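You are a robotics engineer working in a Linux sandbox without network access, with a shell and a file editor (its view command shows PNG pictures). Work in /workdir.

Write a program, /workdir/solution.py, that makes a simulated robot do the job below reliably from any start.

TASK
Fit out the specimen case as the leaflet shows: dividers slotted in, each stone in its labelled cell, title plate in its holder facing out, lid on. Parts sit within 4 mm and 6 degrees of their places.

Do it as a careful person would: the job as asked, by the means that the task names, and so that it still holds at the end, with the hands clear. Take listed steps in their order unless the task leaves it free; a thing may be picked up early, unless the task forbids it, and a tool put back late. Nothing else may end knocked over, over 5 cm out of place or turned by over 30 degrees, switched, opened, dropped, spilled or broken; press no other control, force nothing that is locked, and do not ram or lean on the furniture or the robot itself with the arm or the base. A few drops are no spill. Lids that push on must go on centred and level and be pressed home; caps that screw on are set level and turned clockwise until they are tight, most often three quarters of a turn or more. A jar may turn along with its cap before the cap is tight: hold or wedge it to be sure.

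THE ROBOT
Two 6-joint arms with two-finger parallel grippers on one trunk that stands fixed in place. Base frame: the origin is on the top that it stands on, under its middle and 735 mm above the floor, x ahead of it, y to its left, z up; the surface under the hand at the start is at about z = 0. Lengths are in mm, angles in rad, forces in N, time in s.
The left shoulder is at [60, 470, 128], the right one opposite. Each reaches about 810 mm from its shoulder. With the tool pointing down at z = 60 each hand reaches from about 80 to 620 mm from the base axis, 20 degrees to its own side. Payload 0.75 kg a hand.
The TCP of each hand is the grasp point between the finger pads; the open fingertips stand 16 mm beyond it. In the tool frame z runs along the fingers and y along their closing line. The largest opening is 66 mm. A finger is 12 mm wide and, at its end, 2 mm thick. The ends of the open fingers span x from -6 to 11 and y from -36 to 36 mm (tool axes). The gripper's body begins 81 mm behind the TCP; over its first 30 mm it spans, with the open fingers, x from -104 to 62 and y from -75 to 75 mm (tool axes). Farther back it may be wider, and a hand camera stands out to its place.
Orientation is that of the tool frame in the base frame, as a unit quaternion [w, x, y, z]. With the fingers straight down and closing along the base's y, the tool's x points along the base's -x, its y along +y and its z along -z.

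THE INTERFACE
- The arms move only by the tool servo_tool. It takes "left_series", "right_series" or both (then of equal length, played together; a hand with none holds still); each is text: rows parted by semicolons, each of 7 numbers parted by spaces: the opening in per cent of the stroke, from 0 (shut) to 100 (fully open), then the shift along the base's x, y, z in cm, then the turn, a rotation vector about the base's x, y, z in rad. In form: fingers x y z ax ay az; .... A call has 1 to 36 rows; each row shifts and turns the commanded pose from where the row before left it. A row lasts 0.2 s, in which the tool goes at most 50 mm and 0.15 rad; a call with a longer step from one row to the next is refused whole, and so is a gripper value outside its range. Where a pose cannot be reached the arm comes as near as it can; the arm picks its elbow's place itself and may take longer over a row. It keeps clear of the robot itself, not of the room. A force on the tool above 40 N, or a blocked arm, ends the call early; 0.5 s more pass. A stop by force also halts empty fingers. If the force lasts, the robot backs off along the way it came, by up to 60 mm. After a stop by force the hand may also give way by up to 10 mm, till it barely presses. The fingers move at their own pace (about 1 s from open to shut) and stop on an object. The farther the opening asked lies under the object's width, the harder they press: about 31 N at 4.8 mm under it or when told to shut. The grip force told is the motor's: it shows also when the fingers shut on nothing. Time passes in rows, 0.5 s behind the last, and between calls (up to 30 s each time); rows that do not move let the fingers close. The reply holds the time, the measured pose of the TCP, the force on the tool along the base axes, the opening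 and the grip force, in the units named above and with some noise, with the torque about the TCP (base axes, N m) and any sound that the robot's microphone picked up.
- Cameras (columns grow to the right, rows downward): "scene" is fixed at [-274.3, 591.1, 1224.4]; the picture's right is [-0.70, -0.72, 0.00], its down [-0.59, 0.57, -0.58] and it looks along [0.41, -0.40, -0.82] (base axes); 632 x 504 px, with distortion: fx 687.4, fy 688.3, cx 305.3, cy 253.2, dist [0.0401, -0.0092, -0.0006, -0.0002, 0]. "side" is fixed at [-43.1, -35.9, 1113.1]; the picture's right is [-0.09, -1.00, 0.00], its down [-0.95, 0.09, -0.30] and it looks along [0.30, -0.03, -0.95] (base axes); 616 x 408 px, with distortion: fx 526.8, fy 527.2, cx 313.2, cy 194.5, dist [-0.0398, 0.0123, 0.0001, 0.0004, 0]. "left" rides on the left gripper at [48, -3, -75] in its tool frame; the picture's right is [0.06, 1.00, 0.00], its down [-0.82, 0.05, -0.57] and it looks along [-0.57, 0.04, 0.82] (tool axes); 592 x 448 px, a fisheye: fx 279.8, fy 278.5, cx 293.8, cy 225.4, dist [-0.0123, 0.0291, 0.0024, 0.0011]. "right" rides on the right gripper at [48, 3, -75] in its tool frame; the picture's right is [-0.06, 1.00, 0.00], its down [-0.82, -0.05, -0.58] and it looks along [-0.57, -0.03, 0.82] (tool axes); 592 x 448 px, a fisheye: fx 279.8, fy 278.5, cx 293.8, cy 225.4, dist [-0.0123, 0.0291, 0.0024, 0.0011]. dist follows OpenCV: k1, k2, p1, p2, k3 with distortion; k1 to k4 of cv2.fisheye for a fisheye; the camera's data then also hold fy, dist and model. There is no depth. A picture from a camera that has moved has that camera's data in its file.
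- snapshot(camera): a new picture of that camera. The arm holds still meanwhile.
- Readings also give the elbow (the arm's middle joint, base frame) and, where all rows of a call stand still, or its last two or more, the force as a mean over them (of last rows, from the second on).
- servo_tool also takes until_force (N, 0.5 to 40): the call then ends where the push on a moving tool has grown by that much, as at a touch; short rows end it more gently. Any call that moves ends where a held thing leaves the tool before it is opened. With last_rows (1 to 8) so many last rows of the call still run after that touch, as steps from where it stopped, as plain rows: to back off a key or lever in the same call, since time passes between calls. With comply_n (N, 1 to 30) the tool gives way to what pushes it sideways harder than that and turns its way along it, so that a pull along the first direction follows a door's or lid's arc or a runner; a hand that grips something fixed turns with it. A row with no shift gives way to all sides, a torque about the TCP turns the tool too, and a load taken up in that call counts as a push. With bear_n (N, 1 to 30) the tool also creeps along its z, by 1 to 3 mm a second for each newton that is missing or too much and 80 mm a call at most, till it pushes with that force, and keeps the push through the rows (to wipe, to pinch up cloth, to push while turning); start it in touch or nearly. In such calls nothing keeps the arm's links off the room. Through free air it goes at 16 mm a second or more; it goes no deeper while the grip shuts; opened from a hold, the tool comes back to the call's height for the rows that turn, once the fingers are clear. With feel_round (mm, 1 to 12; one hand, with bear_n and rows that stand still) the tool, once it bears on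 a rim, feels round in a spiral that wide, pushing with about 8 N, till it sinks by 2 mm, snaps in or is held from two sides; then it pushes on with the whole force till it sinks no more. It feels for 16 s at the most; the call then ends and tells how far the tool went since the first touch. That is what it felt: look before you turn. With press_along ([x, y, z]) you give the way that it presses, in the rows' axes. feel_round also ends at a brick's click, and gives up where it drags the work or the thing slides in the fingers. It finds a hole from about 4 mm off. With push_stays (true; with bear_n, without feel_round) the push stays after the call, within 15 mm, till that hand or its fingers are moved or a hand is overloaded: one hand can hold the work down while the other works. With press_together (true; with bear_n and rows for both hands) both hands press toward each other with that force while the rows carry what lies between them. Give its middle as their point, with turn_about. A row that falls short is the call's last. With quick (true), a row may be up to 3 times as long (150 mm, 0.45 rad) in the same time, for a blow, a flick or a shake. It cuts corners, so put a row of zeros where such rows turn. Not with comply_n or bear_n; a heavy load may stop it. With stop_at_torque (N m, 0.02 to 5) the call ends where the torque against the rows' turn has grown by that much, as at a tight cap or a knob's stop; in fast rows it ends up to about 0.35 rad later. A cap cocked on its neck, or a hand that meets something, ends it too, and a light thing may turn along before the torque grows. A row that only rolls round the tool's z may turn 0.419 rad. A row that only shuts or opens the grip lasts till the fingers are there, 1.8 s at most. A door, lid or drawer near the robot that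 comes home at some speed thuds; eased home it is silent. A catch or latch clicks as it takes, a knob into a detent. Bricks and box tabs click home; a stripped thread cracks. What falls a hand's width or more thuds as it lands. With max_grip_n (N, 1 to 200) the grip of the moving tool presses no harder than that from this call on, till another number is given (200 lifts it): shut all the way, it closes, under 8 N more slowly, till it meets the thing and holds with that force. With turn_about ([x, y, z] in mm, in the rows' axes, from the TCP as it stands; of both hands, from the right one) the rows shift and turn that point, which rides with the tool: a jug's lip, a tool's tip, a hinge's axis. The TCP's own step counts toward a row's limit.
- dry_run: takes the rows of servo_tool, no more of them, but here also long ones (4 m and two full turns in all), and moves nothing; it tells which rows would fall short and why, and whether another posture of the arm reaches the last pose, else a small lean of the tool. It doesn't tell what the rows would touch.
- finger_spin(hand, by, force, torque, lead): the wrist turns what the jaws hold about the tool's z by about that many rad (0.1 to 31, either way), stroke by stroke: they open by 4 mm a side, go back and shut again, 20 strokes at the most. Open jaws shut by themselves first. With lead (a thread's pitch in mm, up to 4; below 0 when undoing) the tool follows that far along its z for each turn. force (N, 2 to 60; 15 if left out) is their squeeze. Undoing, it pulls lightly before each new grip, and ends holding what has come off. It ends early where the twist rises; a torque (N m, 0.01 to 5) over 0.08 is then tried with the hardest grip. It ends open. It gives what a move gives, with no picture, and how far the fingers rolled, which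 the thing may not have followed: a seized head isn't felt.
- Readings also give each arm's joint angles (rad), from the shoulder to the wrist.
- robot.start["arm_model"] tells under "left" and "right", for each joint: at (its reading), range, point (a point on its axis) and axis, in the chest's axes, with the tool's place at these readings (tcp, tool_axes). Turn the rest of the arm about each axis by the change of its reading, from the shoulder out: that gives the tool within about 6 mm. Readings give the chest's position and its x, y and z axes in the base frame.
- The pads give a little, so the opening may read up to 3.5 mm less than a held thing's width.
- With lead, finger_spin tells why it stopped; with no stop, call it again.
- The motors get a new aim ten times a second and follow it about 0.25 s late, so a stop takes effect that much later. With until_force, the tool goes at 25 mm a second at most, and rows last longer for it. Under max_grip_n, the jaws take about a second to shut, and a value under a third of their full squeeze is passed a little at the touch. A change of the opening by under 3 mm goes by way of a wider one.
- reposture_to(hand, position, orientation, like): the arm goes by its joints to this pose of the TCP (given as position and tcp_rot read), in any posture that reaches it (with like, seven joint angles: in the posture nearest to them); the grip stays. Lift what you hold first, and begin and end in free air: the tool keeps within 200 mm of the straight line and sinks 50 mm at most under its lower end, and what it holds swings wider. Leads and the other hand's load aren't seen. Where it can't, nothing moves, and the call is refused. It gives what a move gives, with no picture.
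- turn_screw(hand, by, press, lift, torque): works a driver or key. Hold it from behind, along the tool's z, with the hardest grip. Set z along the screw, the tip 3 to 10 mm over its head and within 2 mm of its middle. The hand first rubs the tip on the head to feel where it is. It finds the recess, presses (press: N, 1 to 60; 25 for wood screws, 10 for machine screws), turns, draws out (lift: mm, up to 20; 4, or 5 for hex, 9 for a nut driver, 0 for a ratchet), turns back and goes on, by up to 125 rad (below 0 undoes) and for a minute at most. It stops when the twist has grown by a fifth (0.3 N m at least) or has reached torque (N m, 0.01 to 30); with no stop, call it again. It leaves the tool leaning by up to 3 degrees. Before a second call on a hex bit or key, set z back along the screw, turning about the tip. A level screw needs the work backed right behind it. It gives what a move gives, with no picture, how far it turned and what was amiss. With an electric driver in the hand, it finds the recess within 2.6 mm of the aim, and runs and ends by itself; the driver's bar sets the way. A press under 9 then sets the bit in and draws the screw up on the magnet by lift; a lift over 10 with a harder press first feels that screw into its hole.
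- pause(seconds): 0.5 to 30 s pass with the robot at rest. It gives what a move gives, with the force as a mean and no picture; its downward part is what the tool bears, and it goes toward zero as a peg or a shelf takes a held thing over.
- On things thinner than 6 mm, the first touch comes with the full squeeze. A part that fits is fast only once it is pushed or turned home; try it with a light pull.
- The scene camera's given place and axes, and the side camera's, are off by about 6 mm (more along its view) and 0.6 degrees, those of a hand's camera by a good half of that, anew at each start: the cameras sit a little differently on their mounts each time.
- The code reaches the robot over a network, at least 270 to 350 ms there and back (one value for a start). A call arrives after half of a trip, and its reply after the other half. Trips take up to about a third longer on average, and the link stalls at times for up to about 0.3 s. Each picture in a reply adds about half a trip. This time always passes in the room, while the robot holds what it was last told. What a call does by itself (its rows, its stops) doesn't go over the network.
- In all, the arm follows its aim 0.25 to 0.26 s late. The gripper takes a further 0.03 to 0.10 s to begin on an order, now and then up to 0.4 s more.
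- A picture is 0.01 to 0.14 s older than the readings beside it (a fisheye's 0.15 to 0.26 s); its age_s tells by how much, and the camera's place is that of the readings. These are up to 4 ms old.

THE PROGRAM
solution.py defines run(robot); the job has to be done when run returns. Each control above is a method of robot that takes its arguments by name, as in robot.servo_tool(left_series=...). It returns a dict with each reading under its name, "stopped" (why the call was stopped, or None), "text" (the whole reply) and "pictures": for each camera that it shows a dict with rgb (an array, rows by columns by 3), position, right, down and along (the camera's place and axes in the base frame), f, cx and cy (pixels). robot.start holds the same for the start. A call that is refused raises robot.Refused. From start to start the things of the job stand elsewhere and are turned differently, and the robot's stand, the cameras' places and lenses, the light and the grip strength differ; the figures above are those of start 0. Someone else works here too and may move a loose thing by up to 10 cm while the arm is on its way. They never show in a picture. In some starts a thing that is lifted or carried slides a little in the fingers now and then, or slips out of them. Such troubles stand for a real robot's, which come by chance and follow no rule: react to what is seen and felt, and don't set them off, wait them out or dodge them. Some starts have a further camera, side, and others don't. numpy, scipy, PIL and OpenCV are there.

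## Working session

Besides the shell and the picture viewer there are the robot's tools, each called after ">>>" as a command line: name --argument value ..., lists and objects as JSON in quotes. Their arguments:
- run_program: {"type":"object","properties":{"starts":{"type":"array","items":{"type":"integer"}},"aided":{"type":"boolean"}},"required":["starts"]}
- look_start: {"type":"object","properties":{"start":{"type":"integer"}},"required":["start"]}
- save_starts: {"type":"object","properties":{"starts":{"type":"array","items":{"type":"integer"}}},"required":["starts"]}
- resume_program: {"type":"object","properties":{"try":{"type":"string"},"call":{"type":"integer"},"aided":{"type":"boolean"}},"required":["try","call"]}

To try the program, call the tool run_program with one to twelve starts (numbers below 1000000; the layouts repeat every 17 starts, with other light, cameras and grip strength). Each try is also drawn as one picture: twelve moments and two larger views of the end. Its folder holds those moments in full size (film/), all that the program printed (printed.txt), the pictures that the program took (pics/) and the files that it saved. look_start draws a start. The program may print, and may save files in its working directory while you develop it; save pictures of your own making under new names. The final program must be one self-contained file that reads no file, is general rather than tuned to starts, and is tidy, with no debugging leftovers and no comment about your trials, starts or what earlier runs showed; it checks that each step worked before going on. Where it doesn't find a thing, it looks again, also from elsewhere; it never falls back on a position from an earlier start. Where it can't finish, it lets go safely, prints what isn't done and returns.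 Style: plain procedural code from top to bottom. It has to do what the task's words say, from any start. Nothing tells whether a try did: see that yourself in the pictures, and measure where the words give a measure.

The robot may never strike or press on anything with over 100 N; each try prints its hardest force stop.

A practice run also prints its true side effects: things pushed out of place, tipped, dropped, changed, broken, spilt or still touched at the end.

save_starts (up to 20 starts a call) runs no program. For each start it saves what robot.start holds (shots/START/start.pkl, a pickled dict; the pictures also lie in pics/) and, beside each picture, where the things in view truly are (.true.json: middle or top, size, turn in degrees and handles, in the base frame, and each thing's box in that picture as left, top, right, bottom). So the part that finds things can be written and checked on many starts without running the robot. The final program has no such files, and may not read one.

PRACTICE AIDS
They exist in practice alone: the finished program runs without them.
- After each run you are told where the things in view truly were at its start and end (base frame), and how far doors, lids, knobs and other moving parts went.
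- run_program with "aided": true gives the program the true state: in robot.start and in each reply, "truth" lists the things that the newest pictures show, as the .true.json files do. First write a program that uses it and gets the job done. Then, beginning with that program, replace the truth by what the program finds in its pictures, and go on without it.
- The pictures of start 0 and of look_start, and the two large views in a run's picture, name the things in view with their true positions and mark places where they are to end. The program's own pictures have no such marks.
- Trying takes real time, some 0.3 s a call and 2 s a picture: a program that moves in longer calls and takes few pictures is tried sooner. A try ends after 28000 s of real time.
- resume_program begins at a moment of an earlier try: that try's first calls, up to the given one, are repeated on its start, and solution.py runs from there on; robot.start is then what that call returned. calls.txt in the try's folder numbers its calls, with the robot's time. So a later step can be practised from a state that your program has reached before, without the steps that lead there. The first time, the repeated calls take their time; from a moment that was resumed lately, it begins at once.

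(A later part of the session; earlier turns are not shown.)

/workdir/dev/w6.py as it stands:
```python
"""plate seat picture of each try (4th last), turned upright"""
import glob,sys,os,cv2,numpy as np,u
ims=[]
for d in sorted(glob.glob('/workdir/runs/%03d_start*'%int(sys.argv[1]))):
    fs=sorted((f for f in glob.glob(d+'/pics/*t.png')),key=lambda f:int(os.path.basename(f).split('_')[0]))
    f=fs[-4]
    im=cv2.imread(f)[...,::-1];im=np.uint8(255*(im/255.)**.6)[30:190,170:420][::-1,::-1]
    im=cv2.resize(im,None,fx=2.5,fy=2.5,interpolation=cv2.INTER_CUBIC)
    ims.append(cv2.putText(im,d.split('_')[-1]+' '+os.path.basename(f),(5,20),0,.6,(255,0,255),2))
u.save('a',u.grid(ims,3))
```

>>> run_program --starts '[230,231,232,233,234,235,236,237,238,239]'

```text
start 230: the program ran to its end; ended at 1354 s after 504 calls; force stops 0; side effects: none; picture: runs/030_start230/film.png
truly, at the start (base frame, mm): specimen case middle [397.0, 50.0, 35.0], turned -90.0 degrees; short divider middle [520.0, -250.0, 22.0], turned -90.0 degrees; short divider middle [480.0, -250.0, 22.0], turned -90.0 degrees; short divider middle [440.0, -250.0, 22.0], turned -90.0 degrees; long divider middle [250.0, 345.0, 22.0], turned -90.0 degrees; long divider middle [305.0, 345.0, 22.0], turned -90.0 degrees; amethyst cluster middle [206.0, -29.0, 18.0], turned -178.0 degrees; pyrite cube middle [341.0, -118.0, 22.0], turned -36.0 degrees; malachite pebble middle [211.0, -287.0, 17.0], turned -22.0 degrees; quartz crystal middle [285.0, -205.0, 19.0], turned -136.0 degrees; jasper pebble middle [394.0, -451.0, 12.0], turned 157.0 degrees; fossil ammonite middle [171.0, -365.0, 8.0], turned 159.0 degrees; sodalite stone middle [161.0, 23.0, 13.0], turned -43.0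 degrees; sulphur lump middle [172.0, 132.0, 13.0], turned 34.0 degrees; obsidian stone middle [94.0, -147.0, 11.0], turned -166.0 degrees; rose quartz middle [640.0, -267.0, 13.0], turned 137.0 degrees
truly, at the end (base frame, mm): specimen case middle [397.0, 50.0, 35.0], turned -90.0 degrees; short divider middle [400.0, 50.0, 32.0], turned 180.0 degrees; short divider middle [400.0, 112.0, 32.0], turned 0.0 degrees; short divider middle [400.0, -12.0, 32.0], turned 0.0 degrees; long divider middle [431.0, 50.0, 32.0], turned 90.0 degrees; long divider middle [369.0, 50.0, 32.0], turned -90.0 degrees; amethyst cluster middle [464.0, 142.0, 33.0], turned 55.0 degrees; pyrite cube middle [461.0, 80.0, 32.0], turned 92.0 degrees; malachite pebble middle [462.0, 21.0, 30.0], turned 31.0 degrees; quartz crystal middle [462.0, -42.0, 29.0], turned -112.0 degrees; jasper pebble middle [399.0, 143.0, 31.0], turned -91.0 degrees; fossil ammonite middle [399.0, 80.0, 27.0], turned 149.0 degrees; sodalite stone middle [399.0, 19.0, 32.0], turned 106.0 degrees; sulphur lump middle [399.0, -42.0, 32.0], turned -44.0 degrees; obsidian stone middle [340.0, 142.0, 30.0], turned 142.0 degrees; rose quartz middle [339.0, 80.0, 32.0], turned -176.0 degrees
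The case is fitted out and closed.

start 231: the program ran to its end; ended at 1408 s after 536 calls; force stops 0; side effects: none; picture: runs/030_start231/film.png
truly, at the start (base frame, mm): specimen case middle [397.0, 50.0, 35.0], turned -90.0 degrees; short divider middle [520.0, -250.0, 22.0], turned -90.0 degrees; short divider middle [480.0, -250.0, 22.0], turned -90.0 degrees; short divider middle [440.0, -250.0, 22.0], turned -90.0 degrees; long divider middle [250.0, 345.0, 22.0], turned -90.0 degrees; long divider middle [305.0, 345.0, 22.0], turned -90.0 degrees; amethyst cluster middle [119.0, -278.0, 14.0], turned -149.0 degrees; pyrite cube middle [184.0, -339.0, 13.0], turned 156.0 degrees; malachite pebble middle [190.0, 63.0, 11.0], turned -145.0 degrees; quartz crystal middle [144.0, -100.0, 10.0], turned 161.0 degrees; jasper pebble middle [258.0, -450.0, 12.0], turned 49.0 degrees; fossil ammonite middle [151.0, -38.0, 8.0], turned 72.0 degrees; sodalite stone middle [378.0, -210.0, 22.0], turned -168.0 degrees; sulphur lump middle [367.0, -141.0, 22.0], turned -101.0 degrees; obsidian stone middle [249.0, -231.0, 20.0], turned 173.0 degrees; rose quartz middle [353.0, -468.0, 13.0], turned -109.0 degrees
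truly, at the end (base frame, mm): specimen case middle [397.0, 49.0, 35.0], turned -90.0 degrees; short divider middle [400.0, -13.0, 32.0], turned 0.0 degrees; short divider middle [400.0, 111.0, 32.0], turned 0.0 degrees; short divider middle [400.0, 49.0, 32.0], turned -180.0 degrees; long divider middle [431.0, 49.0, 32.0], turned 90.0 degrees; long divider middle [369.0, 49.0, 32.0], turned -90.0 degrees; amethyst cluster middle [463.0, 145.0, 33.0], turned 49.0 degrees; pyrite cube middle [460.0, 81.0, 32.0], turned 43.0 degrees; malachite pebble middle [463.0, 18.0, 30.0], turned -47.0 degrees; quartz crystal middle [462.0, -43.0, 29.0], turned 179.0 degrees; jasper pebble middle [399.0, 145.0, 31.0], turned 94.0 degrees; fossil ammonite middle [400.0, 81.0, 27.0], turned 120.0 degrees; sodalite stone middle [399.0, 17.0, 32.0], turned -153.0 degrees; sulphur lump middle [401.0, -43.0, 32.0], turned -82.0 degrees; obsidian stone middle [338.0, 141.0, 30.0], turned 91.0 degrees; rose quartz middle [338.0, 82.0, 32.0], turned -1.0 degrees
first short divider: the first short divider does not go into its slots
The case is fitted out and closed.

start 232: the program ran to its end; ended at 1386 s after 531 calls; force stops 0; side effects: none; picture: runs/030_start232/film.png
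truly, at the start (base frame, mm): specimen case middle [397.0, 50.0, 35.0], turned -90.0 degrees; short divider middle [520.0, -250.0, 22.0], turned -90.0 degrees; short divider middle [480.0, -250.0, 22.0], turned -90.0 degrees; short divider middle [440.0, -250.0, 22.0], turned -90.0 degrees; long divider middle [250.0, 345.0, 22.0], turned -90.0 degrees; long divider middle [305.0, 345.0, 22.0], turned -90.0 degrees; amethyst cluster middle [64.0, -229.0, 14.0], turned -177.0 degrees; pyrite cube middle [143.0, -13.0, 13.0], turned 34.0 degrees; malachite pebble middle [244.0, 74.0, 20.0], turned -149.0 degrees; quartz crystal middle [626.0, -202.0, 10.0], turned 90.0 degrees; jasper pebble middle [618.0, -276.0, 12.0], turned 142.0 degrees; fossil ammonite middle [383.0, -150.0, 17.0], turned -160.0 degrees; sodalite stone middle [378.0, -210.0, 22.0], turned -168.0 degrees; sulphur lump middle [112.0, -99.0, 13.0], turned -12.0 degrees; obsidian stone middle [147.0, -359.0, 11.0], turned -15.0 degrees; rose quartz middle [306.0, -437.0, 13.0], turned -110.0 degrees
truly, at the end (base frame, mm): specimen case middle [397.0, 50.0, 35.0], turned -90.0 degrees; short divider middle [400.0, -12.0, 32.0], turned 0.0 degrees; short divider middle [400.0, 112.0, 32.0], turned 0.0 degrees; short divider middle [400.0, 50.0, 32.0], turned 180.0 degrees; long divider middle [369.0, 50.0, 32.0], turned -90.0 degrees; long divider middle [431.0, 50.0, 32.0], turned 90.0 degrees; amethyst cluster middle [461.0, 144.0, 33.0], turned 37.0 degrees; pyrite cube middle [462.0, 78.0, 32.0], turned -2.0 degrees; malachite pebble middle [462.0, 18.0, 30.0], turned 135.0 degrees; quartz crystal middle [461.0, -43.0, 29.0], turned -23.0 degrees; jasper pebble middle [401.0, 142.0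, 31.0], turned -91.0 degrees; fossil ammonite middle [401.0, 80.0, 27.0], turned -124.0 degrees; sodalite stone middle [402.0, 19.0, 32.0], turned -110.0 degrees; sulphur lump middle [401.0, -43.0, 32.0], turned -80.0 degrees; obsidian stone middle [339.0, 143.0, 30.0], turned -85.0 degrees; rose quartz middle [339.0, 84.0, 32.0], turned 102.0 degrees
second short divider: the second short divider does not go into its slots
The case is fitted out and closed.

start 233: the program ran to its end; ended at 1606 s after 604 calls; force stops 0; side effects: none; picture: runs/030_start233/film.png
truly, at the start (base frame, mm): specimen case middle [397.0, 50.0, 35.0], turned -90.0 degrees; short divider middle [520.0, -250.0, 22.0], turned -90.0 degrees; short divider middle [480.0, -250.0, 22.0], turned -90.0 degrees; short divider middle [440.0, -250.0, 22.0], turned -90.0 degrees; long divider middle [250.0, 345.0, 22.0], turned -90.0 degrees; long divider middle [305.0, 345.0, 22.0], turned -90.0 degrees; amethyst cluster middle [181.0, -443.0, 14.0], turned -93.0 degrees; pyrite cube middle [140.0, -372.0, 13.0], turned -6.0 degrees; malachite pebble middle [582.0, -319.0, 11.0], turned -85.0 degrees; quartz crystal middle [167.0, 100.0, 10.0], turned 50.0 degrees; jasper pebble middle [204.0, -361.0, 16.0], turned 21.0 degrees; fossil ammonite middle [171.0, -201.0, 8.0], turned -56.0 degrees; sodalite stone middle [378.0, -210.0, 22.0], turned -168.0 degrees; sulphur lump middle [263.0, -353.0, 22.0], turned 58.0 degrees; obsidian stone middle [359.0, -408.0, 11.0], turned -85.0 degrees; rose quartz middle [95.0, -175.0, 13.0], turned -122.0 degrees
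truly, at the end (base frame, mm): specimen case middle [397.0, 50.0, 35.0], turned -90.0 degrees; short divider middle [400.0, -12.0, 32.0], turned 0.0 degrees; short divider middle [400.0, 112.0, 32.0], turned 0.0 degrees; short divider middle [400.0, 50.0, 32.0], turned 180.0 degrees; long divider middle [431.0, 50.0, 32.0], turned 90.0 degrees; long divider middle [369.0, 50.0, 32.0], turned -90.0 degrees; amethyst cluster middle [463.0, 144.0, 33.0], turned -90.0 degrees; pyrite cube middle [462.0, 81.0, 32.0], turned -89.0 degrees; malachite pebble middle [463.0, 20.0, 29.0], turned 146.0 degrees; quartz crystal middle [465.0, -43.0, 29.0], turned 68.0 degrees; jasper pebble middle [402.0, 142.0, 31.0], turned -91.0 degrees; fossil ammonite middle [401.0, 81.0, 27.0], turned -42.0 degrees; sodalite stone middle [401.0, 18.0, 32.0], turned -156.0 degrees; sulphur lump middle [401.0, -43.0, 32.0], turned 149.0 degrees; obsidian stone middle [337.0, 144.0, 30.0], turned 4.0 degrees; rose quartz middle [338.0, 82.0, 32.0], turned -13.0 degrees
amethyst: the amethyst is not where it was
malachite: the malachite has slipped out of the fingers
obsidian: the obsidian has slipped out of the fingers
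The case is fitted out and closed.

start 234: the program ran to its end; ended at 1575 s after 600 calls; force stops 0; side effects: none; picture: runs/030_start234/film.png
truly, at the start (base frame, mm): specimen case middle [397.0, 50.0, 35.0], turned -90.0 degrees; short divider middle [520.0, -250.0, 22.0], turned -90.0 degrees; short divider middle [480.0, -250.0, 22.0], turned -90.0 degrees; short divider middle [440.0, -250.0, 22.0], turned -90.0 degrees; long divider middle [250.0, 345.0, 22.0], turned -90.0 degrees; long divider middle [305.0, 345.0, 22.0], turned -90.0 degrees; amethyst cluster middle [382.0, -363.0, 23.0], turned -159.0 degrees; pyrite cube middle [324.0, -123.0, 22.0], turned -128.0 degrees; malachite pebble middle [261.0, -172.0, 20.0], turned 5.0 degrees; quartz crystal middle [181.0, 183.0, 10.0], turned 84.0 degrees; jasper pebble middle [173.0, -359.0, 12.0], turned 116.0 degrees; fossil ammonite middle [281.0, -340.0, 17.0], turned 44.0 degrees; sodalite stone middle [181.0, -250.0, 13.0], turned 82.0 degrees; sulphur lump middle [324.0, -203.0, 22.0], turned 56.0 degrees; obsidian stone middle [566.0, -262.0, 11.0], turned 64.0 degrees; rose quartz middle [421.0, -468.0, 13.0], turned 69.0 degrees
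truly, at the end (base frame, mm): specimen case middle [392.0, 46.0, 35.0], turned -88.0 degrees; short divider middle [398.0, -16.0, 32.0], turned 2.0 degrees; short divider middle [396.0, 46.0, 32.0], turned -178.0 degrees; short divider middle [393.0, 107.0, 32.0], turned 2.0 degrees; long divider middle [365.0, 44.0, 32.0], turned -88.0 degrees; long divider middle [427.0, 47.0, 32.0], turned 92.0 degrees; amethyst cluster middle [455.0, 141.0, 33.0], turned 45.0 degrees; pyrite cube middle [456.0, 78.0, 32.0], turned -78.0 degrees; malachite pebble middle [459.0, 18.0, 30.0], turned 51.0 degrees; quartz crystal middle [462.0, -45.0, 29.0], turned -65.0 degrees; jasper pebble middle [393.0, 139.0, 31.0], turned -90.0 degrees; fossil ammonite middle [396.0, 77.0, 27.0], turned 124.0 degrees; sodalite stone middle [409.0, 10.0, 30.0], turned 156.0 degrees; sulphur lump middle [398.0, -46.0, 32.0], turned 102.0 degrees; obsidian stone middle [336.0, 136.0, 30.0], turned -173.0 degrees; rose quartz middle [332.0, 76.0, 32.0], turned 111.0 degrees
quartz crystal: the quartz crystal is not where it was
sodalite: the sodalite has slipped out of the fingers
fossil urchin: the fossil urchin has slipped out of the fingers
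fossil urchin: no hand can get hold of the fossil urchin
fossil urchin: no hand can get hold of the fossil urchin
fossil urchin: no hand can get hold of the fossil urchin
fossil urchin: no hand can get hold of the fossil urchin
fossil urchin: no hand can get hold of the fossil urchin
fossil urchin: no hand can get hold of the fossil urchin
fossil urchin: no hand can get hold of the fossil urchin
fossil urchin: no hand can get hold of the fossil urchin
fossil urchin: no hand can get hold of the fossil urchin
fossil urchin: no hand can get hold of the fossil urchin
fossil urchin: no hand can get hold of the fossil urchin
fossil urchin: no hand can get hold of the fossil urchin
fossil urchin: no hand can get hold of the fossil urchin
fossil urchin: no hand can get hold of the fossil urchin
fossil urchin: no hand can get hold of the fossil urchin
fossil urchin: no hand can get hold of the fossil urchin
fossil urchin: no hand can get hold of the fossil urchin
fossil urchin: no hand can get hold of the fossil urchin
fossil urchin: no hand can get hold of the fossil urchin
Not in place: fossil urchin

start 235: the program ran to its end; ended at 1449 s after 534 calls; force stops 0; side effects: none; picture: runs/030_start235/film.png
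truly, at the start (base frame, mm): specimen case middle [397.0, 50.0, 35.0], turned -90.0 degrees; short divider middle [520.0, -250.0, 22.0], turned -90.0 degrees; short divider middle [480.0, -250.0, 22.0], turned -90.0 degrees; short divider middle [440.0, -250.0, 22.0], turned -90.0 degrees; long divider middle [250.0, 345.0, 22.0], turned -90.0 degrees; long divider middle [305.0, 345.0, 22.0], turned -90.0 degrees; amethyst cluster middle [373.0, -442.0, 14.0], turned 40.0 degrees; pyrite cube middle [400.0, -281.0, 22.0], turned 72.0 degrees; malachite pebble middle [141.0, -31.0, 11.0], turned -4.0 degrees; quartz crystal middle [160.0, -204.0, 10.0], turned 146.0 degrees; jasper pebble middle [317.0, -200.0, 21.0], turned 139.0 degrees; fossil ammonite middle [386.0, -207.0, 17.0], turned 129.0 degrees; sodalite stone middle [158.0, -310.0, 13.0], turned 11.0 degrees; sulphur lump middle [282.0, -137.0, 22.0], turned 103.0 degrees; obsidian stone middle [150.0, -131.0, 11.0], turned -114.0 degrees; rose quartz middle [288.0, -449.0, 13.0], turned -115.0 degrees
truly, at the end (base frame, mm): specimen case middle [397.0, 50.0, 35.0], turned -90.0 degrees; short divider middle [400.0, -12.0, 32.0], turned 0.0 degrees; short divider middle [400.0, 50.0, 32.0], turned 180.0 degrees; short divider middle [400.0, 112.0, 32.0], turned 0.0 degrees; long divider middle [369.0, 50.0, 32.0], turned -90.0 degrees; long divider middle [431.0, 50.0, 32.0], turned 90.0 degrees; amethyst cluster middle [464.0, 142.0, 33.0], turned 49.0 degrees; pyrite cube middle [462.0, 79.0, 32.0], turned -179.0 degrees; malachite pebble middle [463.0, 17.0, 30.0], turned 131.0 degrees; quartz crystal middle [461.0, -43.0, 29.0], turned -112.0 degrees; jasper pebble middle [401.0, 143.0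, 31.0], turned 85.0 degrees; fossil ammonite middle [402.0, 79.0, 27.0], turned -133.0 degrees; sodalite stone middle [402.0, 19.0, 32.0], turned -147.0 degrees; sulphur lump middle [400.0, -44.0, 32.0], turned 103.0 degrees; obsidian stone middle [338.0, 141.0, 30.0], turned -110.0 degrees; rose quartz middle [339.0, 80.0, 32.0], turned 105.0 degrees
jasper: the fingers did not close on the jasper
The case is fitted out and closed.

start 236: the program ran to its end; ended at 1304 s after 506 calls; force stops 0; side effects: none; picture: runs/030_start236/film.png
truly, at the start (base frame, mm): specimen case middle [397.0, -50.0, 35.0], turned -90.0 degrees; short divider middle [520.0, -350.0, 22.0], turned -90.0 degrees; short divider middle [480.0, -350.0, 22.0], turned -90.0 degrees; short divider middle [440.0, -350.0, 22.0], turned -90.0 degrees; long divider middle [250.0, 245.0, 22.0], turned -90.0 degrees; long divider middle [305.0, 245.0, 22.0], turned -90.0 degrees; amethyst cluster middle [414.0, -545.0, 14.0], turned 73.0 degrees; pyrite cube middle [231.0, -241.0, 22.0], turned 14.0 degrees; malachite pebble middle [236.0, -38.0, 20.0], turned 0.0 degrees; quartz crystal middle [110.0, -288.0, 10.0], turned 174.0 degrees; jasper pebble middle [396.0, -457.0, 21.0], turned -34.0 degrees; fossil ammonite middle [123.0, 18.0, 8.0], turned -120.0 degrees; sodalite stone middle [378.0, -310.0, 22.0], turned -168.0 degrees; sulphur lump middle [570.0, -320.0, 13.0], turned 145.0 degrees; obsidian stone middle [299.0, -308.0, 20.0], turned 156.0 degrees; rose quartz middle [515.0, -477.0, 22.0], turned -75.0 degrees
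truly, at the end (base frame, mm): specimen case middle [397.0, -50.0, 35.0], turned -90.0 degrees; short divider middle [400.0, -112.0, 32.0], turned 0.0 degrees; short divider middle [400.0, 12.0, 32.0], turned 0.0 degrees; short divider middle [400.0, -50.0, 32.0], turned 0.0 degrees; long divider middle [369.0, -50.0, 32.0], turned 90.0 degrees; long divider middle [431.0, -50.0, 32.0], turned 90.0 degrees; amethyst cluster middle [465.0, 46.0, 33.0], turned -128.0 degrees; pyrite cube middle [462.0, -20.0, 32.0], turned -135.0 degrees; malachite pebble middle [463.0, -79.0, 30.0], turned 0.0 degrees; quartz crystal middle [462.0, -143.0, 29.0], turned -179.0 degrees; jasper pebble middle [400.0, 42.0, 31.0], turned 104.0 degrees; fossil ammonite middle [400.0, -19.0, 27.0], turned 150.0 degrees; sodalite stone middle [403.0, -81.0, 32.0], turned -109.0 degrees; obsidian stone middle [339.0, 42.0, 30.0], turned -139.0 degrees; rose quartz middle [339.0, -21.0, 32.0], turned 15.0 degrees; fossil urchin middle [337.0, -82.0, 31.0], turned -130.0 degrees
first long divider: the first long divider does not go into its slots
second long divider: the second long divider does not go into its slots
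The case is fitted out and closed.

start 237: the program ran to its end; ended at 1525 s after 572 calls; force stops 0; side effects: none; picture: runs/030_start237/film.png
truly, at the start (base frame, mm): specimen case middle [397.0, 50.0, 35.0], turned -90.0 degrees; short divider middle [520.0, -250.0, 22.0], turned -90.0 degrees; short divider middle [480.0, -250.0, 22.0], turned -90.0 degrees; short divider middle [440.0, -250.0, 22.0], turned -90.0 degrees; long divider middle [250.0, 345.0, 22.0], turned -90.0 degrees; long divider middle [305.0, 345.0, 22.0], turned -90.0 degrees; amethyst cluster middle [243.0, -308.0, 23.0], turned 163.0 degrees; pyrite cube middle [146.0, -355.0, 13.0], turned -160.0 degrees; malachite pebble middle [160.0, -260.0, 11.0], turned -145.0 degrees; quartz crystal middle [109.0, -33.0, 10.0], turned -121.0 degrees; jasper pebble middle [314.0, -397.0, 18.0], turned -117.0 degrees; fossil ammonite middle [253.0, 54.0, 17.0], turned -114.0 degrees; sodalite stone middle [378.0, -210.0, 22.0], turned -168.0 degrees; sulphur lump middle [208.0, -425.0, 13.0], turned -178.0 degrees; obsidian stone middle [119.0, -134.0, 11.0], turned 114.0 degrees; rose quartz middle [589.0, -273.0, 13.0], turned -8.0 degrees
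truly, at the end (base frame, mm): specimen case middle [416.0, -10.0, 35.0], turned -91.0 degrees; short divider middle [418.0, -72.0, 32.0], turned -2.0 degrees; short divider middle [421.0, 52.0, 32.0], turned 178.0 degrees; short divider middle [419.0, -10.0, 32.0], turned -2.0 degrees; long divider middle [450.0, -11.0, 32.0], turned 89.0 degrees; long divider middle [388.0, -9.0, 32.0], turned -91.0 degrees; amethyst cluster middle [482.0, 82.0, 33.0], turned 51.0 degrees; pyrite cube middle [481.0, 18.0, 32.0], turned 76.0 degrees; malachite pebble middle [481.0, -43.0, 30.0], turned -133.0 degrees; quartz crystal middle [480.0, -107.0, 29.0], turned -29.0 degrees; jasper pebble middle [422.0, 83.0, 31.0], turned 87.0 degrees; fossil ammonite middle [420.0, 21.0, 27.0], turned -174.0 degrees; sodalite stone middle [418.0, -42.0, 32.0], turned 160.0 degrees; sulphur lump middle [417.0, -103.0, 32.0], turned 97.0 degrees; obsidian stone middle [360.0, 84.0, 30.0], turned -179.0 degrees; rose quartz middle [359.0, 22.0, 32.0], turned 13.0 degrees
second long divider: the second long divider does not go into its slots
second long divider: the second long divider does not go into its slots
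The case is fitted out and closed.

start 238: the program ran to its end; ended at 1344 s after 519 calls; force stops 0; side effects: none; picture: runs/030_start238/film.png
truly, at the start (base frame, mm): specimen case middle [397.0, 0.0, 35.0], turned -90.0 degrees; short divider middle [520.0, -300.0, 22.0], turned -90.0 degrees; short divider middle [480.0, -300.0, 22.0], turned -90.0 degrees; short divider middle [440.0, -300.0, 22.0], turned -90.0 degrees; long divider middle [250.0, 295.0, 22.0], turned -90.0 degrees; long divider middle [305.0, 295.0, 22.0], turned -90.0 degrees; amethyst cluster middle [227.0, -268.0, 23.0], turned -27.0 degrees; pyrite cube middle [429.0, -516.0, 13.0], turned -108.0 degrees; malachite pebble middle [393.0, -181.0, 20.0], turned 89.0 degrees; quartz crystal middle [171.0, -3.0, 10.0], turned -170.0 degrees; jasper pebble middle [296.0, -396.0, 21.0], turned -148.0 degrees; fossil ammonite middle [242.0, -517.0, 8.0], turned -178.0 degrees; sodalite stone middle [378.0, -260.0, 22.0], turned -168.0 degrees; sulphur lump middle [235.0, 1.0, 22.0], turned -3.0 degrees; obsidian stone middle [130.0, -205.0, 11.0], turned -28.0 degrees; rose quartz middle [115.0, -344.0, 13.0], turned 49.0 degrees
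truly, at the end (base frame, mm): specimen case middle [397.0, -1.0, 35.0], turned -90.0 degrees; short divider middle [400.0, -63.0, 32.0], turned 0.0 degrees; short divider middle [400.0, -1.0, 32.0], turned 0.0 degrees; short divider middle [400.0, 61.0, 32.0], turned 0.0 degrees; long divider middle [431.0, -1.0, 32.0], turned 90.0 degrees; long divider middle [369.0, -1.0, 32.0], turned -90.0 degrees; amethyst cluster middle [462.0, 96.0, 33.0], turned 52.0 degrees; pyrite cube middle [459.0, 29.0, 32.0], turned 43.0 degrees; malachite pebble middle [463.0, -30.0, 30.0], turned 43.0 degrees; quartz crystal middle [464.0, -92.0, 29.0], turned -45.0 degrees; jasper pebble middle [401.0, 92.0, 31.0], turned -89.0 degrees; fossil ammonite middle [402.0, 30.0, 27.0], turned -21.0 degrees; sodalite stone middle [399.0, -34.0, 32.0], turned 160.0 degrees; sulphur lump middle [402.0, -93.0, 32.0], turned -71.0 degrees; obsidian stone middle [339.0, 91.0, 30.0], turned -74.0 degrees; rose quartz middle [340.0, 29.0, 32.0], turned 177.0 degrees
lid: the lid does not go in between the walls
The case is fitted out and closed.

start 239: the program ran to its end; ended at 1389 s after 542 calls; force stops 0; side effects: none; picture: runs/030_start239/film.png
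truly, at the start (base frame, mm): specimen case middle [397.0, 50.0, 35.0], turned -90.0 degrees; short divider middle [520.0, -250.0, 22.0], turned -90.0 degrees; short divider middle [480.0, -250.0, 22.0], turned -90.0 degrees; short divider middle [440.0, -250.0, 22.0], turned -90.0 degrees; long divider middle [250.0, 345.0, 22.0], turned -90.0 degrees; long divider middle [305.0, 345.0, 22.0], turned -90.0 degrees; amethyst cluster middle [573.0, -294.0, 14.0], turned 139.0 degrees; pyrite cube middle [306.0, -255.0, 22.0], turned -120.0 degrees; malachite pebble middle [179.0, 126.0, 10.0], turned 82.0 degrees; quartz crystal middle [263.0, -443.0, 10.0], turned 85.0 degrees; jasper pebble middle [364.0, -307.0, 21.0], turned -89.0 degrees; fossil ammonite middle [147.0, -172.0, 8.0], turned 36.0 degrees; sodalite stone middle [378.0, -210.0, 22.0], turned -168.0 degrees; sulphur lump middle [275.0, -121.0, 22.0], turned -79.0 degrees; obsidian stone middle [280.0, -200.0, 20.0], turned -75.0 degrees; rose quartz middle [90.0, -306.0, 13.0], turned -56.0 degrees
truly, at the end (base frame, mm): specimen case middle [394.0, 47.0, 35.0], turned -89.0 degrees; short divider middle [398.0, -14.0, 32.0], turned 1.0 degrees; short divider middle [397.0, 109.0, 32.0], turned 1.0 degrees; short divider middle [397.0, 47.0, 32.0], turned -179.0 degrees; long divider middle [429.0, 48.0, 32.0], turned 91.0 degrees; long divider middle [367.0, 47.0, 32.0], turned -89.0 degrees; amethyst cluster middle [458.0, 144.0, 33.0], turned 43.0 degrees; pyrite cube middle [460.0, 79.0, 32.0], turned -1.0 degrees; malachite pebble middle [458.0, 19.0, 29.0], turned 136.0 degrees; quartz crystal middle [461.0, -44.0, 29.0], turned -110.0 degrees; jasper pebble middle [398.0, 140.0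, 31.0], turned -95.0 degrees; fossil ammonite middle [396.0, 78.0, 27.0], turned 91.0 degrees; sodalite stone middle [399.0, 15.0, 32.0], turned -153.0 degrees; sulphur lump middle [399.0, -45.0, 32.0], turned -79.0 degrees; obsidian stone middle [333.0, 139.0, 30.0], turned -33.0 degrees; rose quartz middle [336.0, 77.0, 32.0], turned 124.0 degrees
The case is fitted out and closed.
```

```bash
cd /workdir/dev
cat w4.py; python w4.py 30; cp ../v/a.png ../v/b.png; python w6.py 30; cp ../v/a.png ../v/c.png
```

```text
"""last picture of each try (works without devlog)"""
import glob,sys,os,cv2,numpy as np,u
ims=[]
for d in sorted(glob.glob('/workdir/runs/%03d_start*'%int(sys.argv[1]))):
    f=sorted((f for f in glob.glob(d+'/pics/*t.png')),key=lambda f:int(os.path.basename(f).split('_')[0]))[-1]
    im=cv2.imread(f)[...,::-1];im=np.uint8(255*(im/255.)**.75)[10:300,100:490]
    im=cv2.resize(im,None,fx=1.25,fy=1.25,interpolation=cv2.INTER_CUBIC)
    ims.append(cv2.putText(im,d.split('_')[-1],(5,20),0,.6,(255,0,255),2))
u.save('a',u.grid(ims,4))
```

View /workdir/runs/030_start234/film.png

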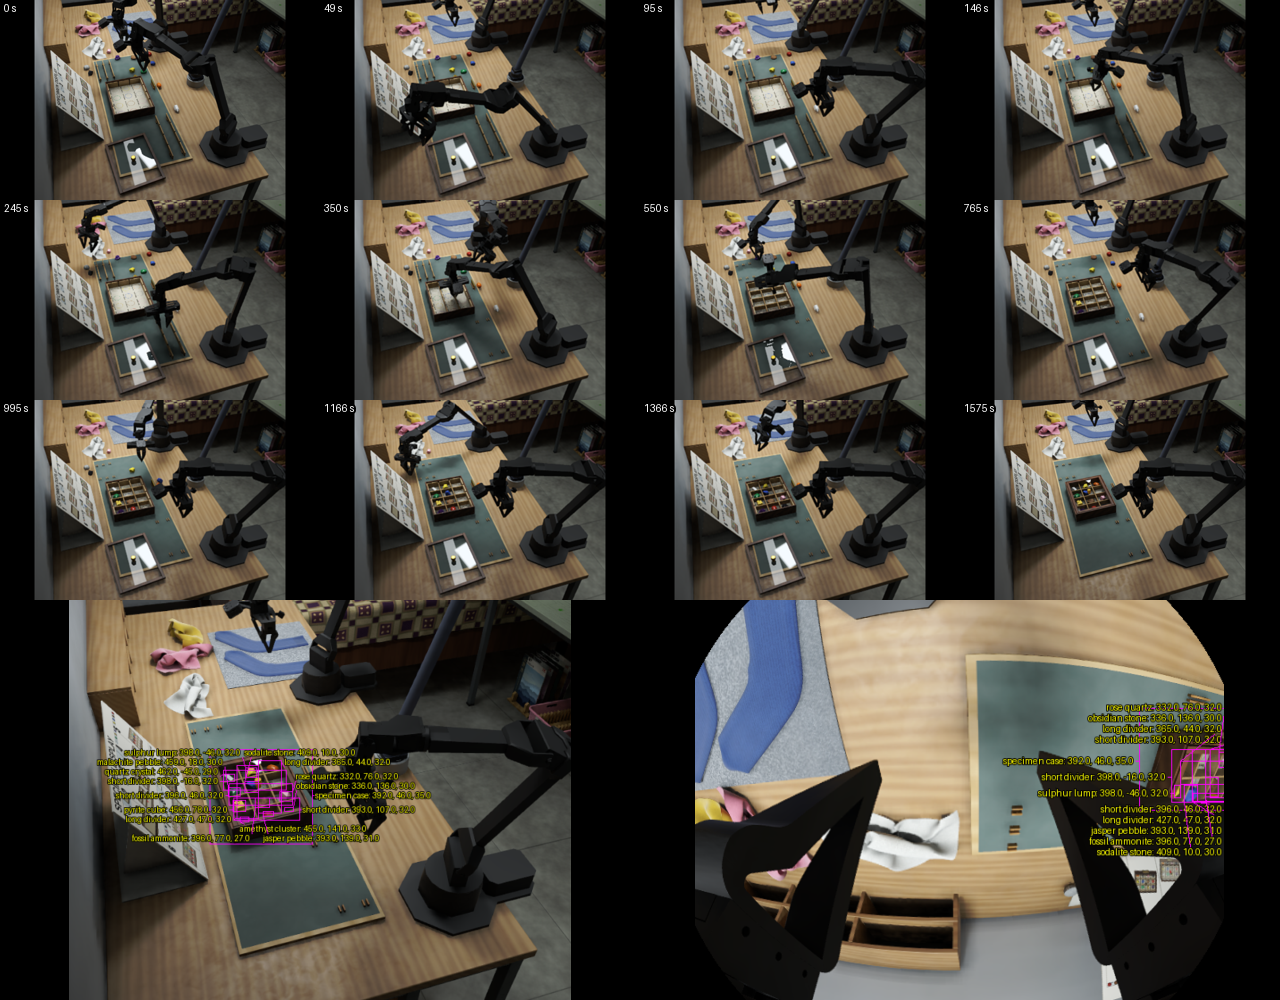

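View /workdir/v/b.png

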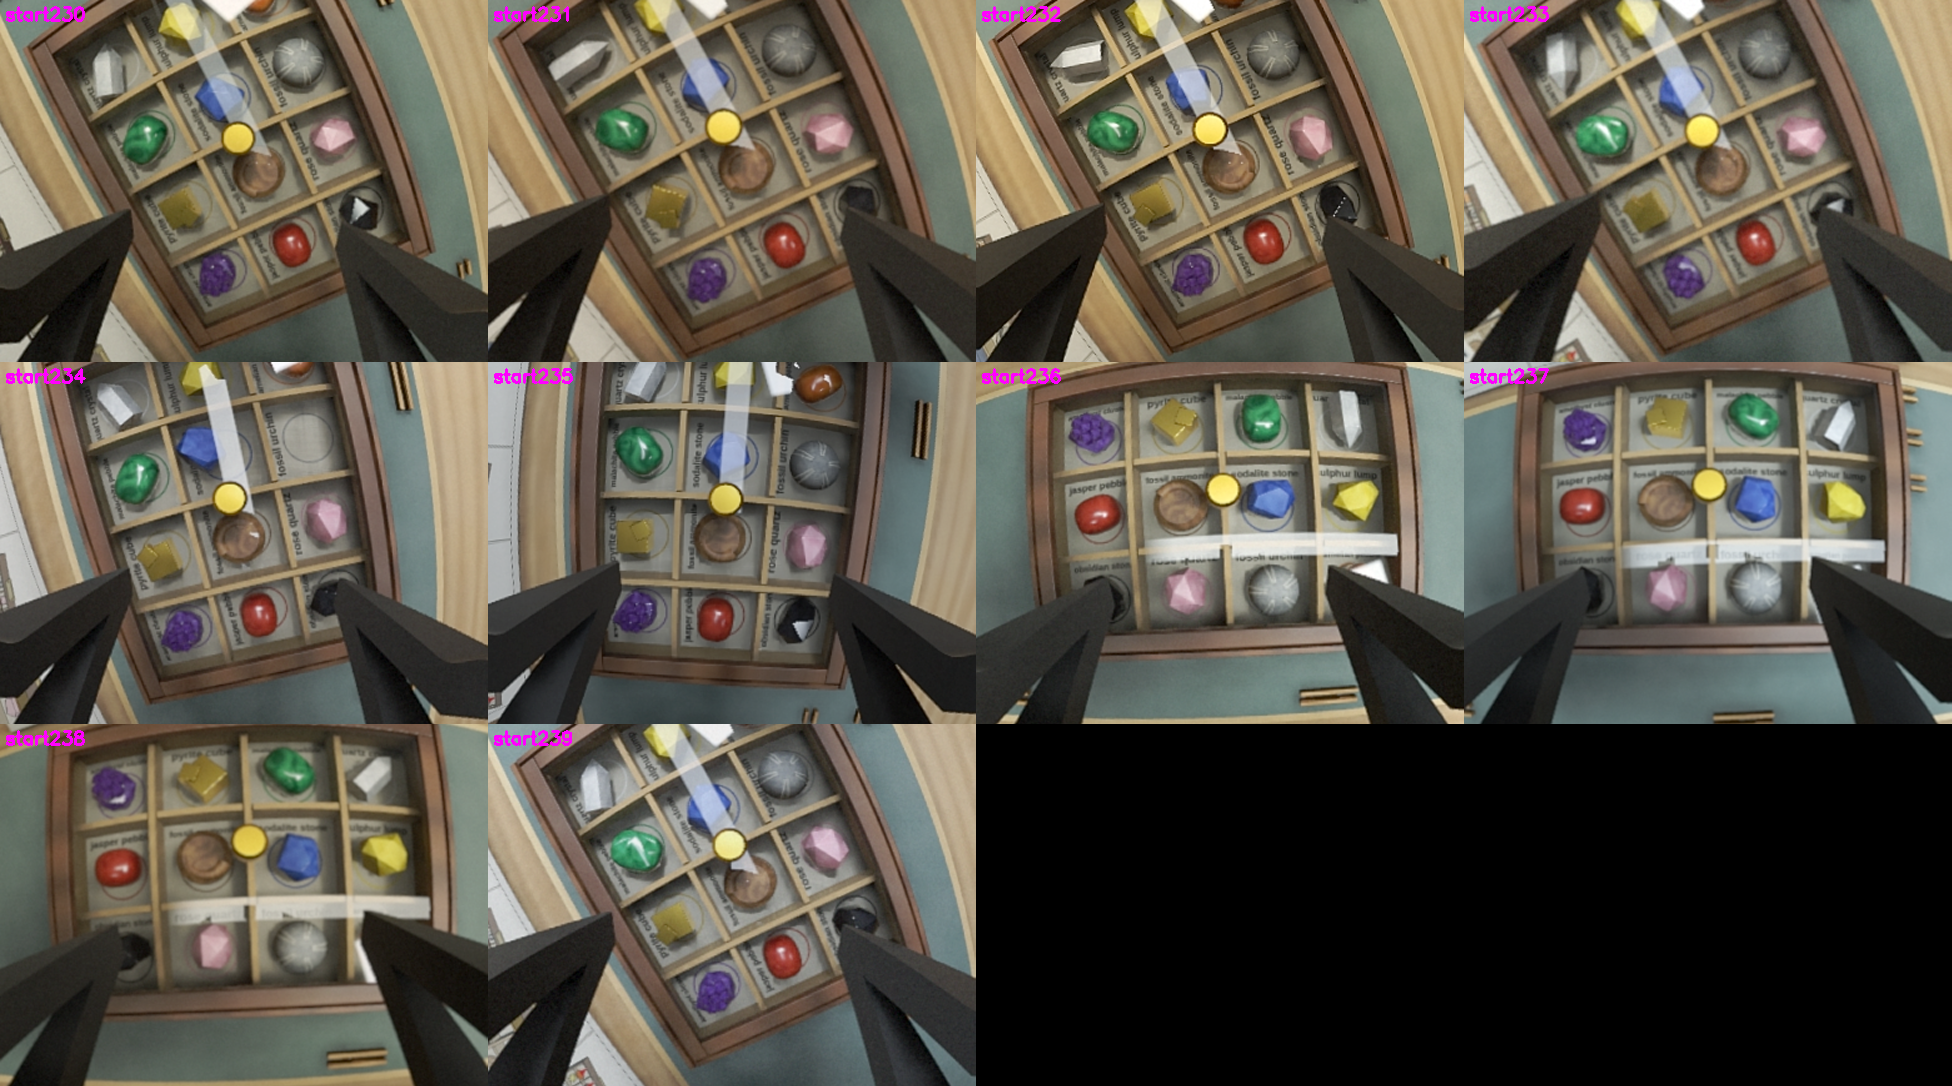

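View /workdir/v/c.png

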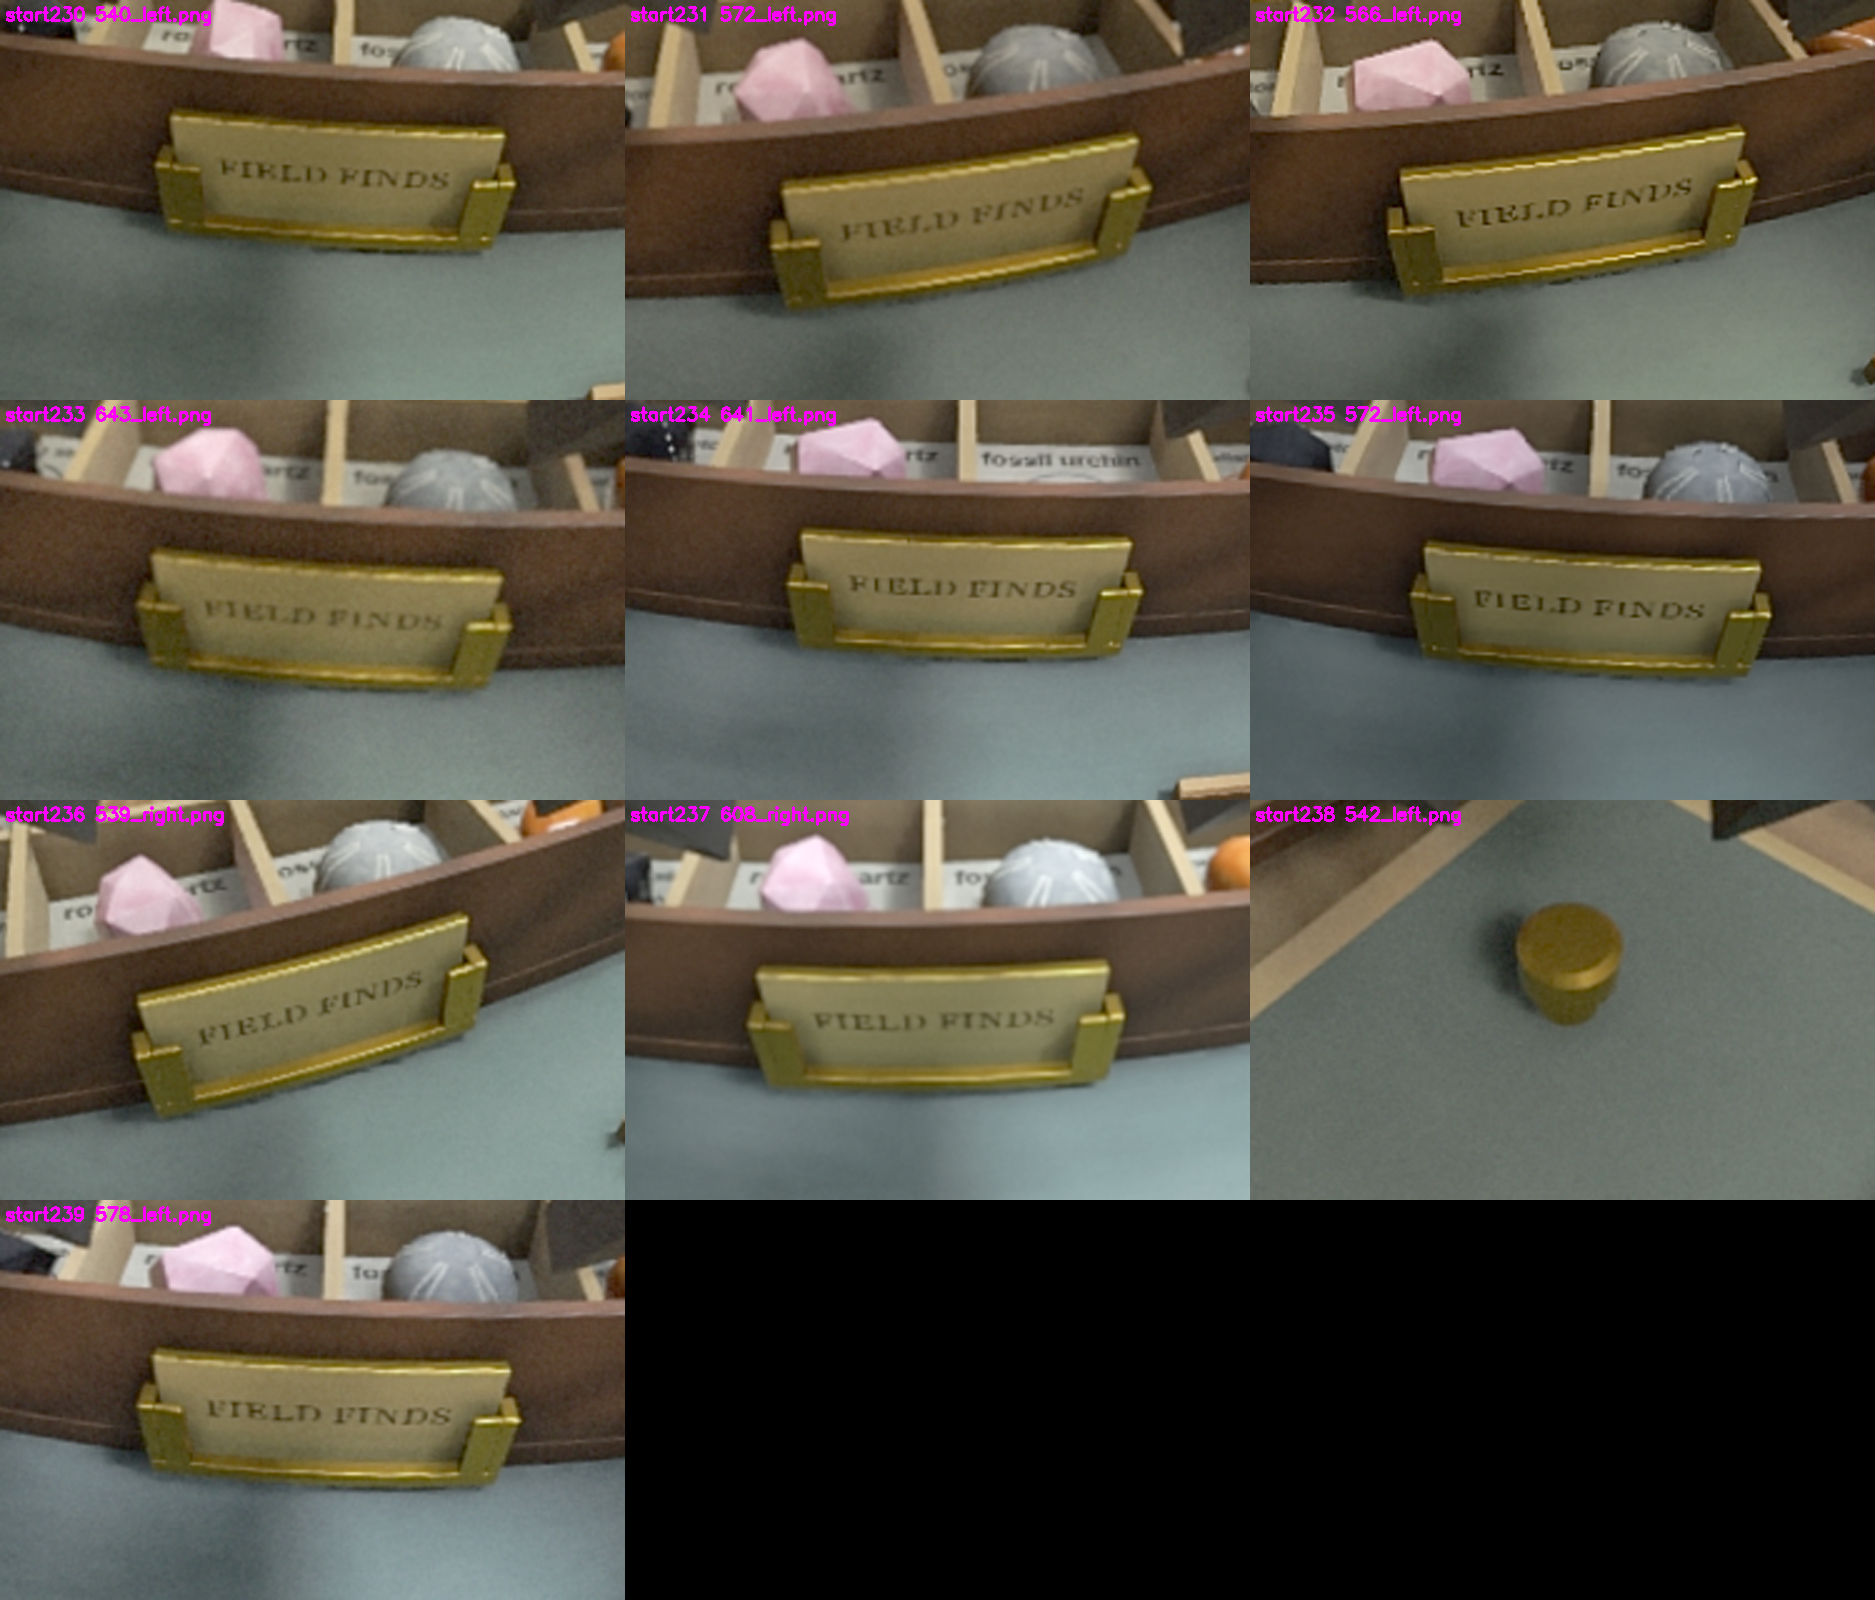

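```bash
cd /workdir; ls runs/030_start234/pics/*.png | xargs -n1 basename | sort -n | tail -50 | tr '\n' ' '; cat dev/w7.py; cat dev/rp.py
```

```text
408_right.png 417_right.png 419_right.png 421_right.png 423_right.png 425_right.png 427_right.png 429_left.png 438_left.png 448_left.png 450_left.png 462_left.png 466_right.png 472_right.png 481_right.png 483_right.png 497_left.png 502_left.png 508_left.png 510_right.png 520_right.png 532_right.png 536_left.png 550_left.png 552_right.png 563_right.png 565_right.png 568_right.png 570_right.png 572_right.png 574_right.png 576_right.png 578_right.png 580_right.png 582_right.png 589_right.png 599_right.png 602_right.png 614_right.png 616_right.png 619_left.png 625_left.png 627_right.png 630_left.png 636_left.png 637_right.png 641_left.png 643_left.png 649_left.png 655_left.png """hand pictures of a try between two numbers"""
import glob,sys,os,cv2,numpy as np,u,json
d=glob.glob('/workdir/runs/%03d_start%s'%(int(sys.argv[1]),sys.argv[2]))[0]
n=lambda f:int(os.path.basename(f).split('_')[0])
fs=sorted((f for f in glob.glob(d+'/pics/*.png') if int(sys.argv[3])<=n(f)<=int(sys.argv[4])),key=n)
ims=[]
for f in fs:
    im=cv2.imread(f)[...,::-1];im=np.uint8(255*(im/255.)**.8)
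    if os.path.exists(f[:-3]+'json'): j=json.load(open(f[:-3]+'json'));print(os.path.basename(f),j.get('position'),j.get('along'))
    ims.append(cv2.putText(im,os.path.basename(f),(5,20),0,.6,(255,0,255),2))
u.save('a',u.grid(ims,3))
"""rebuild state of a final-build try from its pictures"""
import glob,os,json,cv2,numpy as np,pickle,sys
import lib
from lib import *
MOUNT={'left':dict(p=[48,-3,-75],r=[0.06,1,0],d=[-0.82,0.05,-0.57]),'right':dict(p=[48,3,-75])}
def campose(j):
    R=np.array([j['right'],j['down'],j['along']],float).T;U,_,V=np.linalg.svd(R)
    T=np.eye(4);T[:3,:3]=U@V;T[:3,3]=j['position'];return T
def load(run,start):
    d='/workdir/runs/%03d_start%d/pics/'%(run,start);out={};last={h:None for h in HANDS}
    for f in sorted(glob.glob(d+'*t.png'),key=lambda f:int(os.path.basename(f).split('_')[0])):
        n,h=os.path.basename(f)[:-4].split('_');j=json.load(open(f[:-3]+'json'))
        q=solve_joints(h,campose(j)@inverse(CAMERA_MOUNT[h]))
        rq={k:(solve_joints(k,shift(260,400*SIDE[k],230)@POINTING_DOWN),66.) for k in HANDS};rq[h]=(q,66.)
        if int(n):out[int(n)]={'hand':h,'joints':q,'rgb':cv2.imread(f)[...,::-1].copy(),'focal':np.array([j['f'],j['fy']]),'dist':np.array(j['dist']),'centre':np.array([j['cx'],j['cy']]),'correction':np.eye(4),'arms':rq}
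    return out
def setup(run,start):
    S=load(run,start)
    for h in HANDS: arms[h]={'errors':np.zeros(18),'held':None,'opening':66.,'width':66.,'joints':solve_joints(h,shift(260,400*SIDE[h],230)@POINTING_DOWN)}
    pk='/workdir/dev/cal_%d_%d.pkl'%(run,start)
    if os.path.exists(pk): e,card=pickle.load(open(pk,'rb'))
    else:
        ks=sorted(S);hs=[S[k]['hand'] for k in ks];ch=[i for i in range(1,len(hs)) if hs[i]!=hs[i-1]]
        sv=[S[k] for k in ks[:ch[1]]];cs=[S[k] for k in ks[ch[1]:ch[1]+16]]
        card,facing=find_card(sv);card=learn_errors(facing+cs,card)
        e={h:arms[h]['errors'] for h in HANDS};pickle.dump((e,card),open(pk,'wb'))
    for h in HANDS: arms[h]['errors']=e[h]
    for s in S.values(): s.pop('open',None)
    note('case',card@shift(-RING_OFFSET))
    return S
if __name__=='__main__':
    S=setup(int(sys.argv[1]),int(sys.argv[2]));np.set_printoptions(precision=3,suppress=True,linewidth=150)
    print(things['case']['pose'][:3,3],np.degrees(heading(things['case']['pose'])));[print(h,arms[h]['errors']) for h in HANDS]
```

```bash
cd /workdir/dev; python w7.py 30 234 560 590; cp ../v/a.png ../v/b.png; python w7.py 30 238 528 541; cp ../v/a.png ../v/c.png
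```

```text
563_right.png [474.3, -126.9, 290.4] [-0.2133, 0.0321, -0.9765]
565_right.png [475.4, -247.3, 294.4] [-0.2205, 0.0341, -0.9748]
568_right.png [407.3, -188.7, 294.9] [-0.2184, 0.0325, -0.9753]
570_right.png [535.8, -188.3, 297.7] [-0.209, 0.0399, -0.9772]
572_right.png [585.4, -249.7, 169.5] [0.6665, 0.5907, -0.4547]
574_right.png [438.7, -317.2, 214.1] [0.3166, 0.2215, -0.9224]
576_right.png [519.7, -178.1, 216.6] [-0.2293, 0.2972, -0.9268]
578_right.png [477.5, -317.3, 214.3] [-0.0523, 0.3764, -0.925]
580_right.png [521.4, -319.2, 217.1] [-0.1442, 0.3464, -0.927]
582_right.png [183.7, -16.7, 172.1] [0.3953, -0.1036, -0.9127]
589_right.png [313.9, -64.4, 182.9] [0.3161, 0.2472, -0.9159]
528_right.png [266.2, -27.9, 173.0] [0.2217, 0.3771, -0.8992]
533_right.png [269.0, -38.8, 145.1] [0.2249, 0.4765, -0.8499]
534_left.png [297.8, 225.1, 178.4] [0.0003, -0.9856, -0.1688]
540_right.png [199.7, 25.5, 152.7] [0.8575, -0.2634, -0.442]
```

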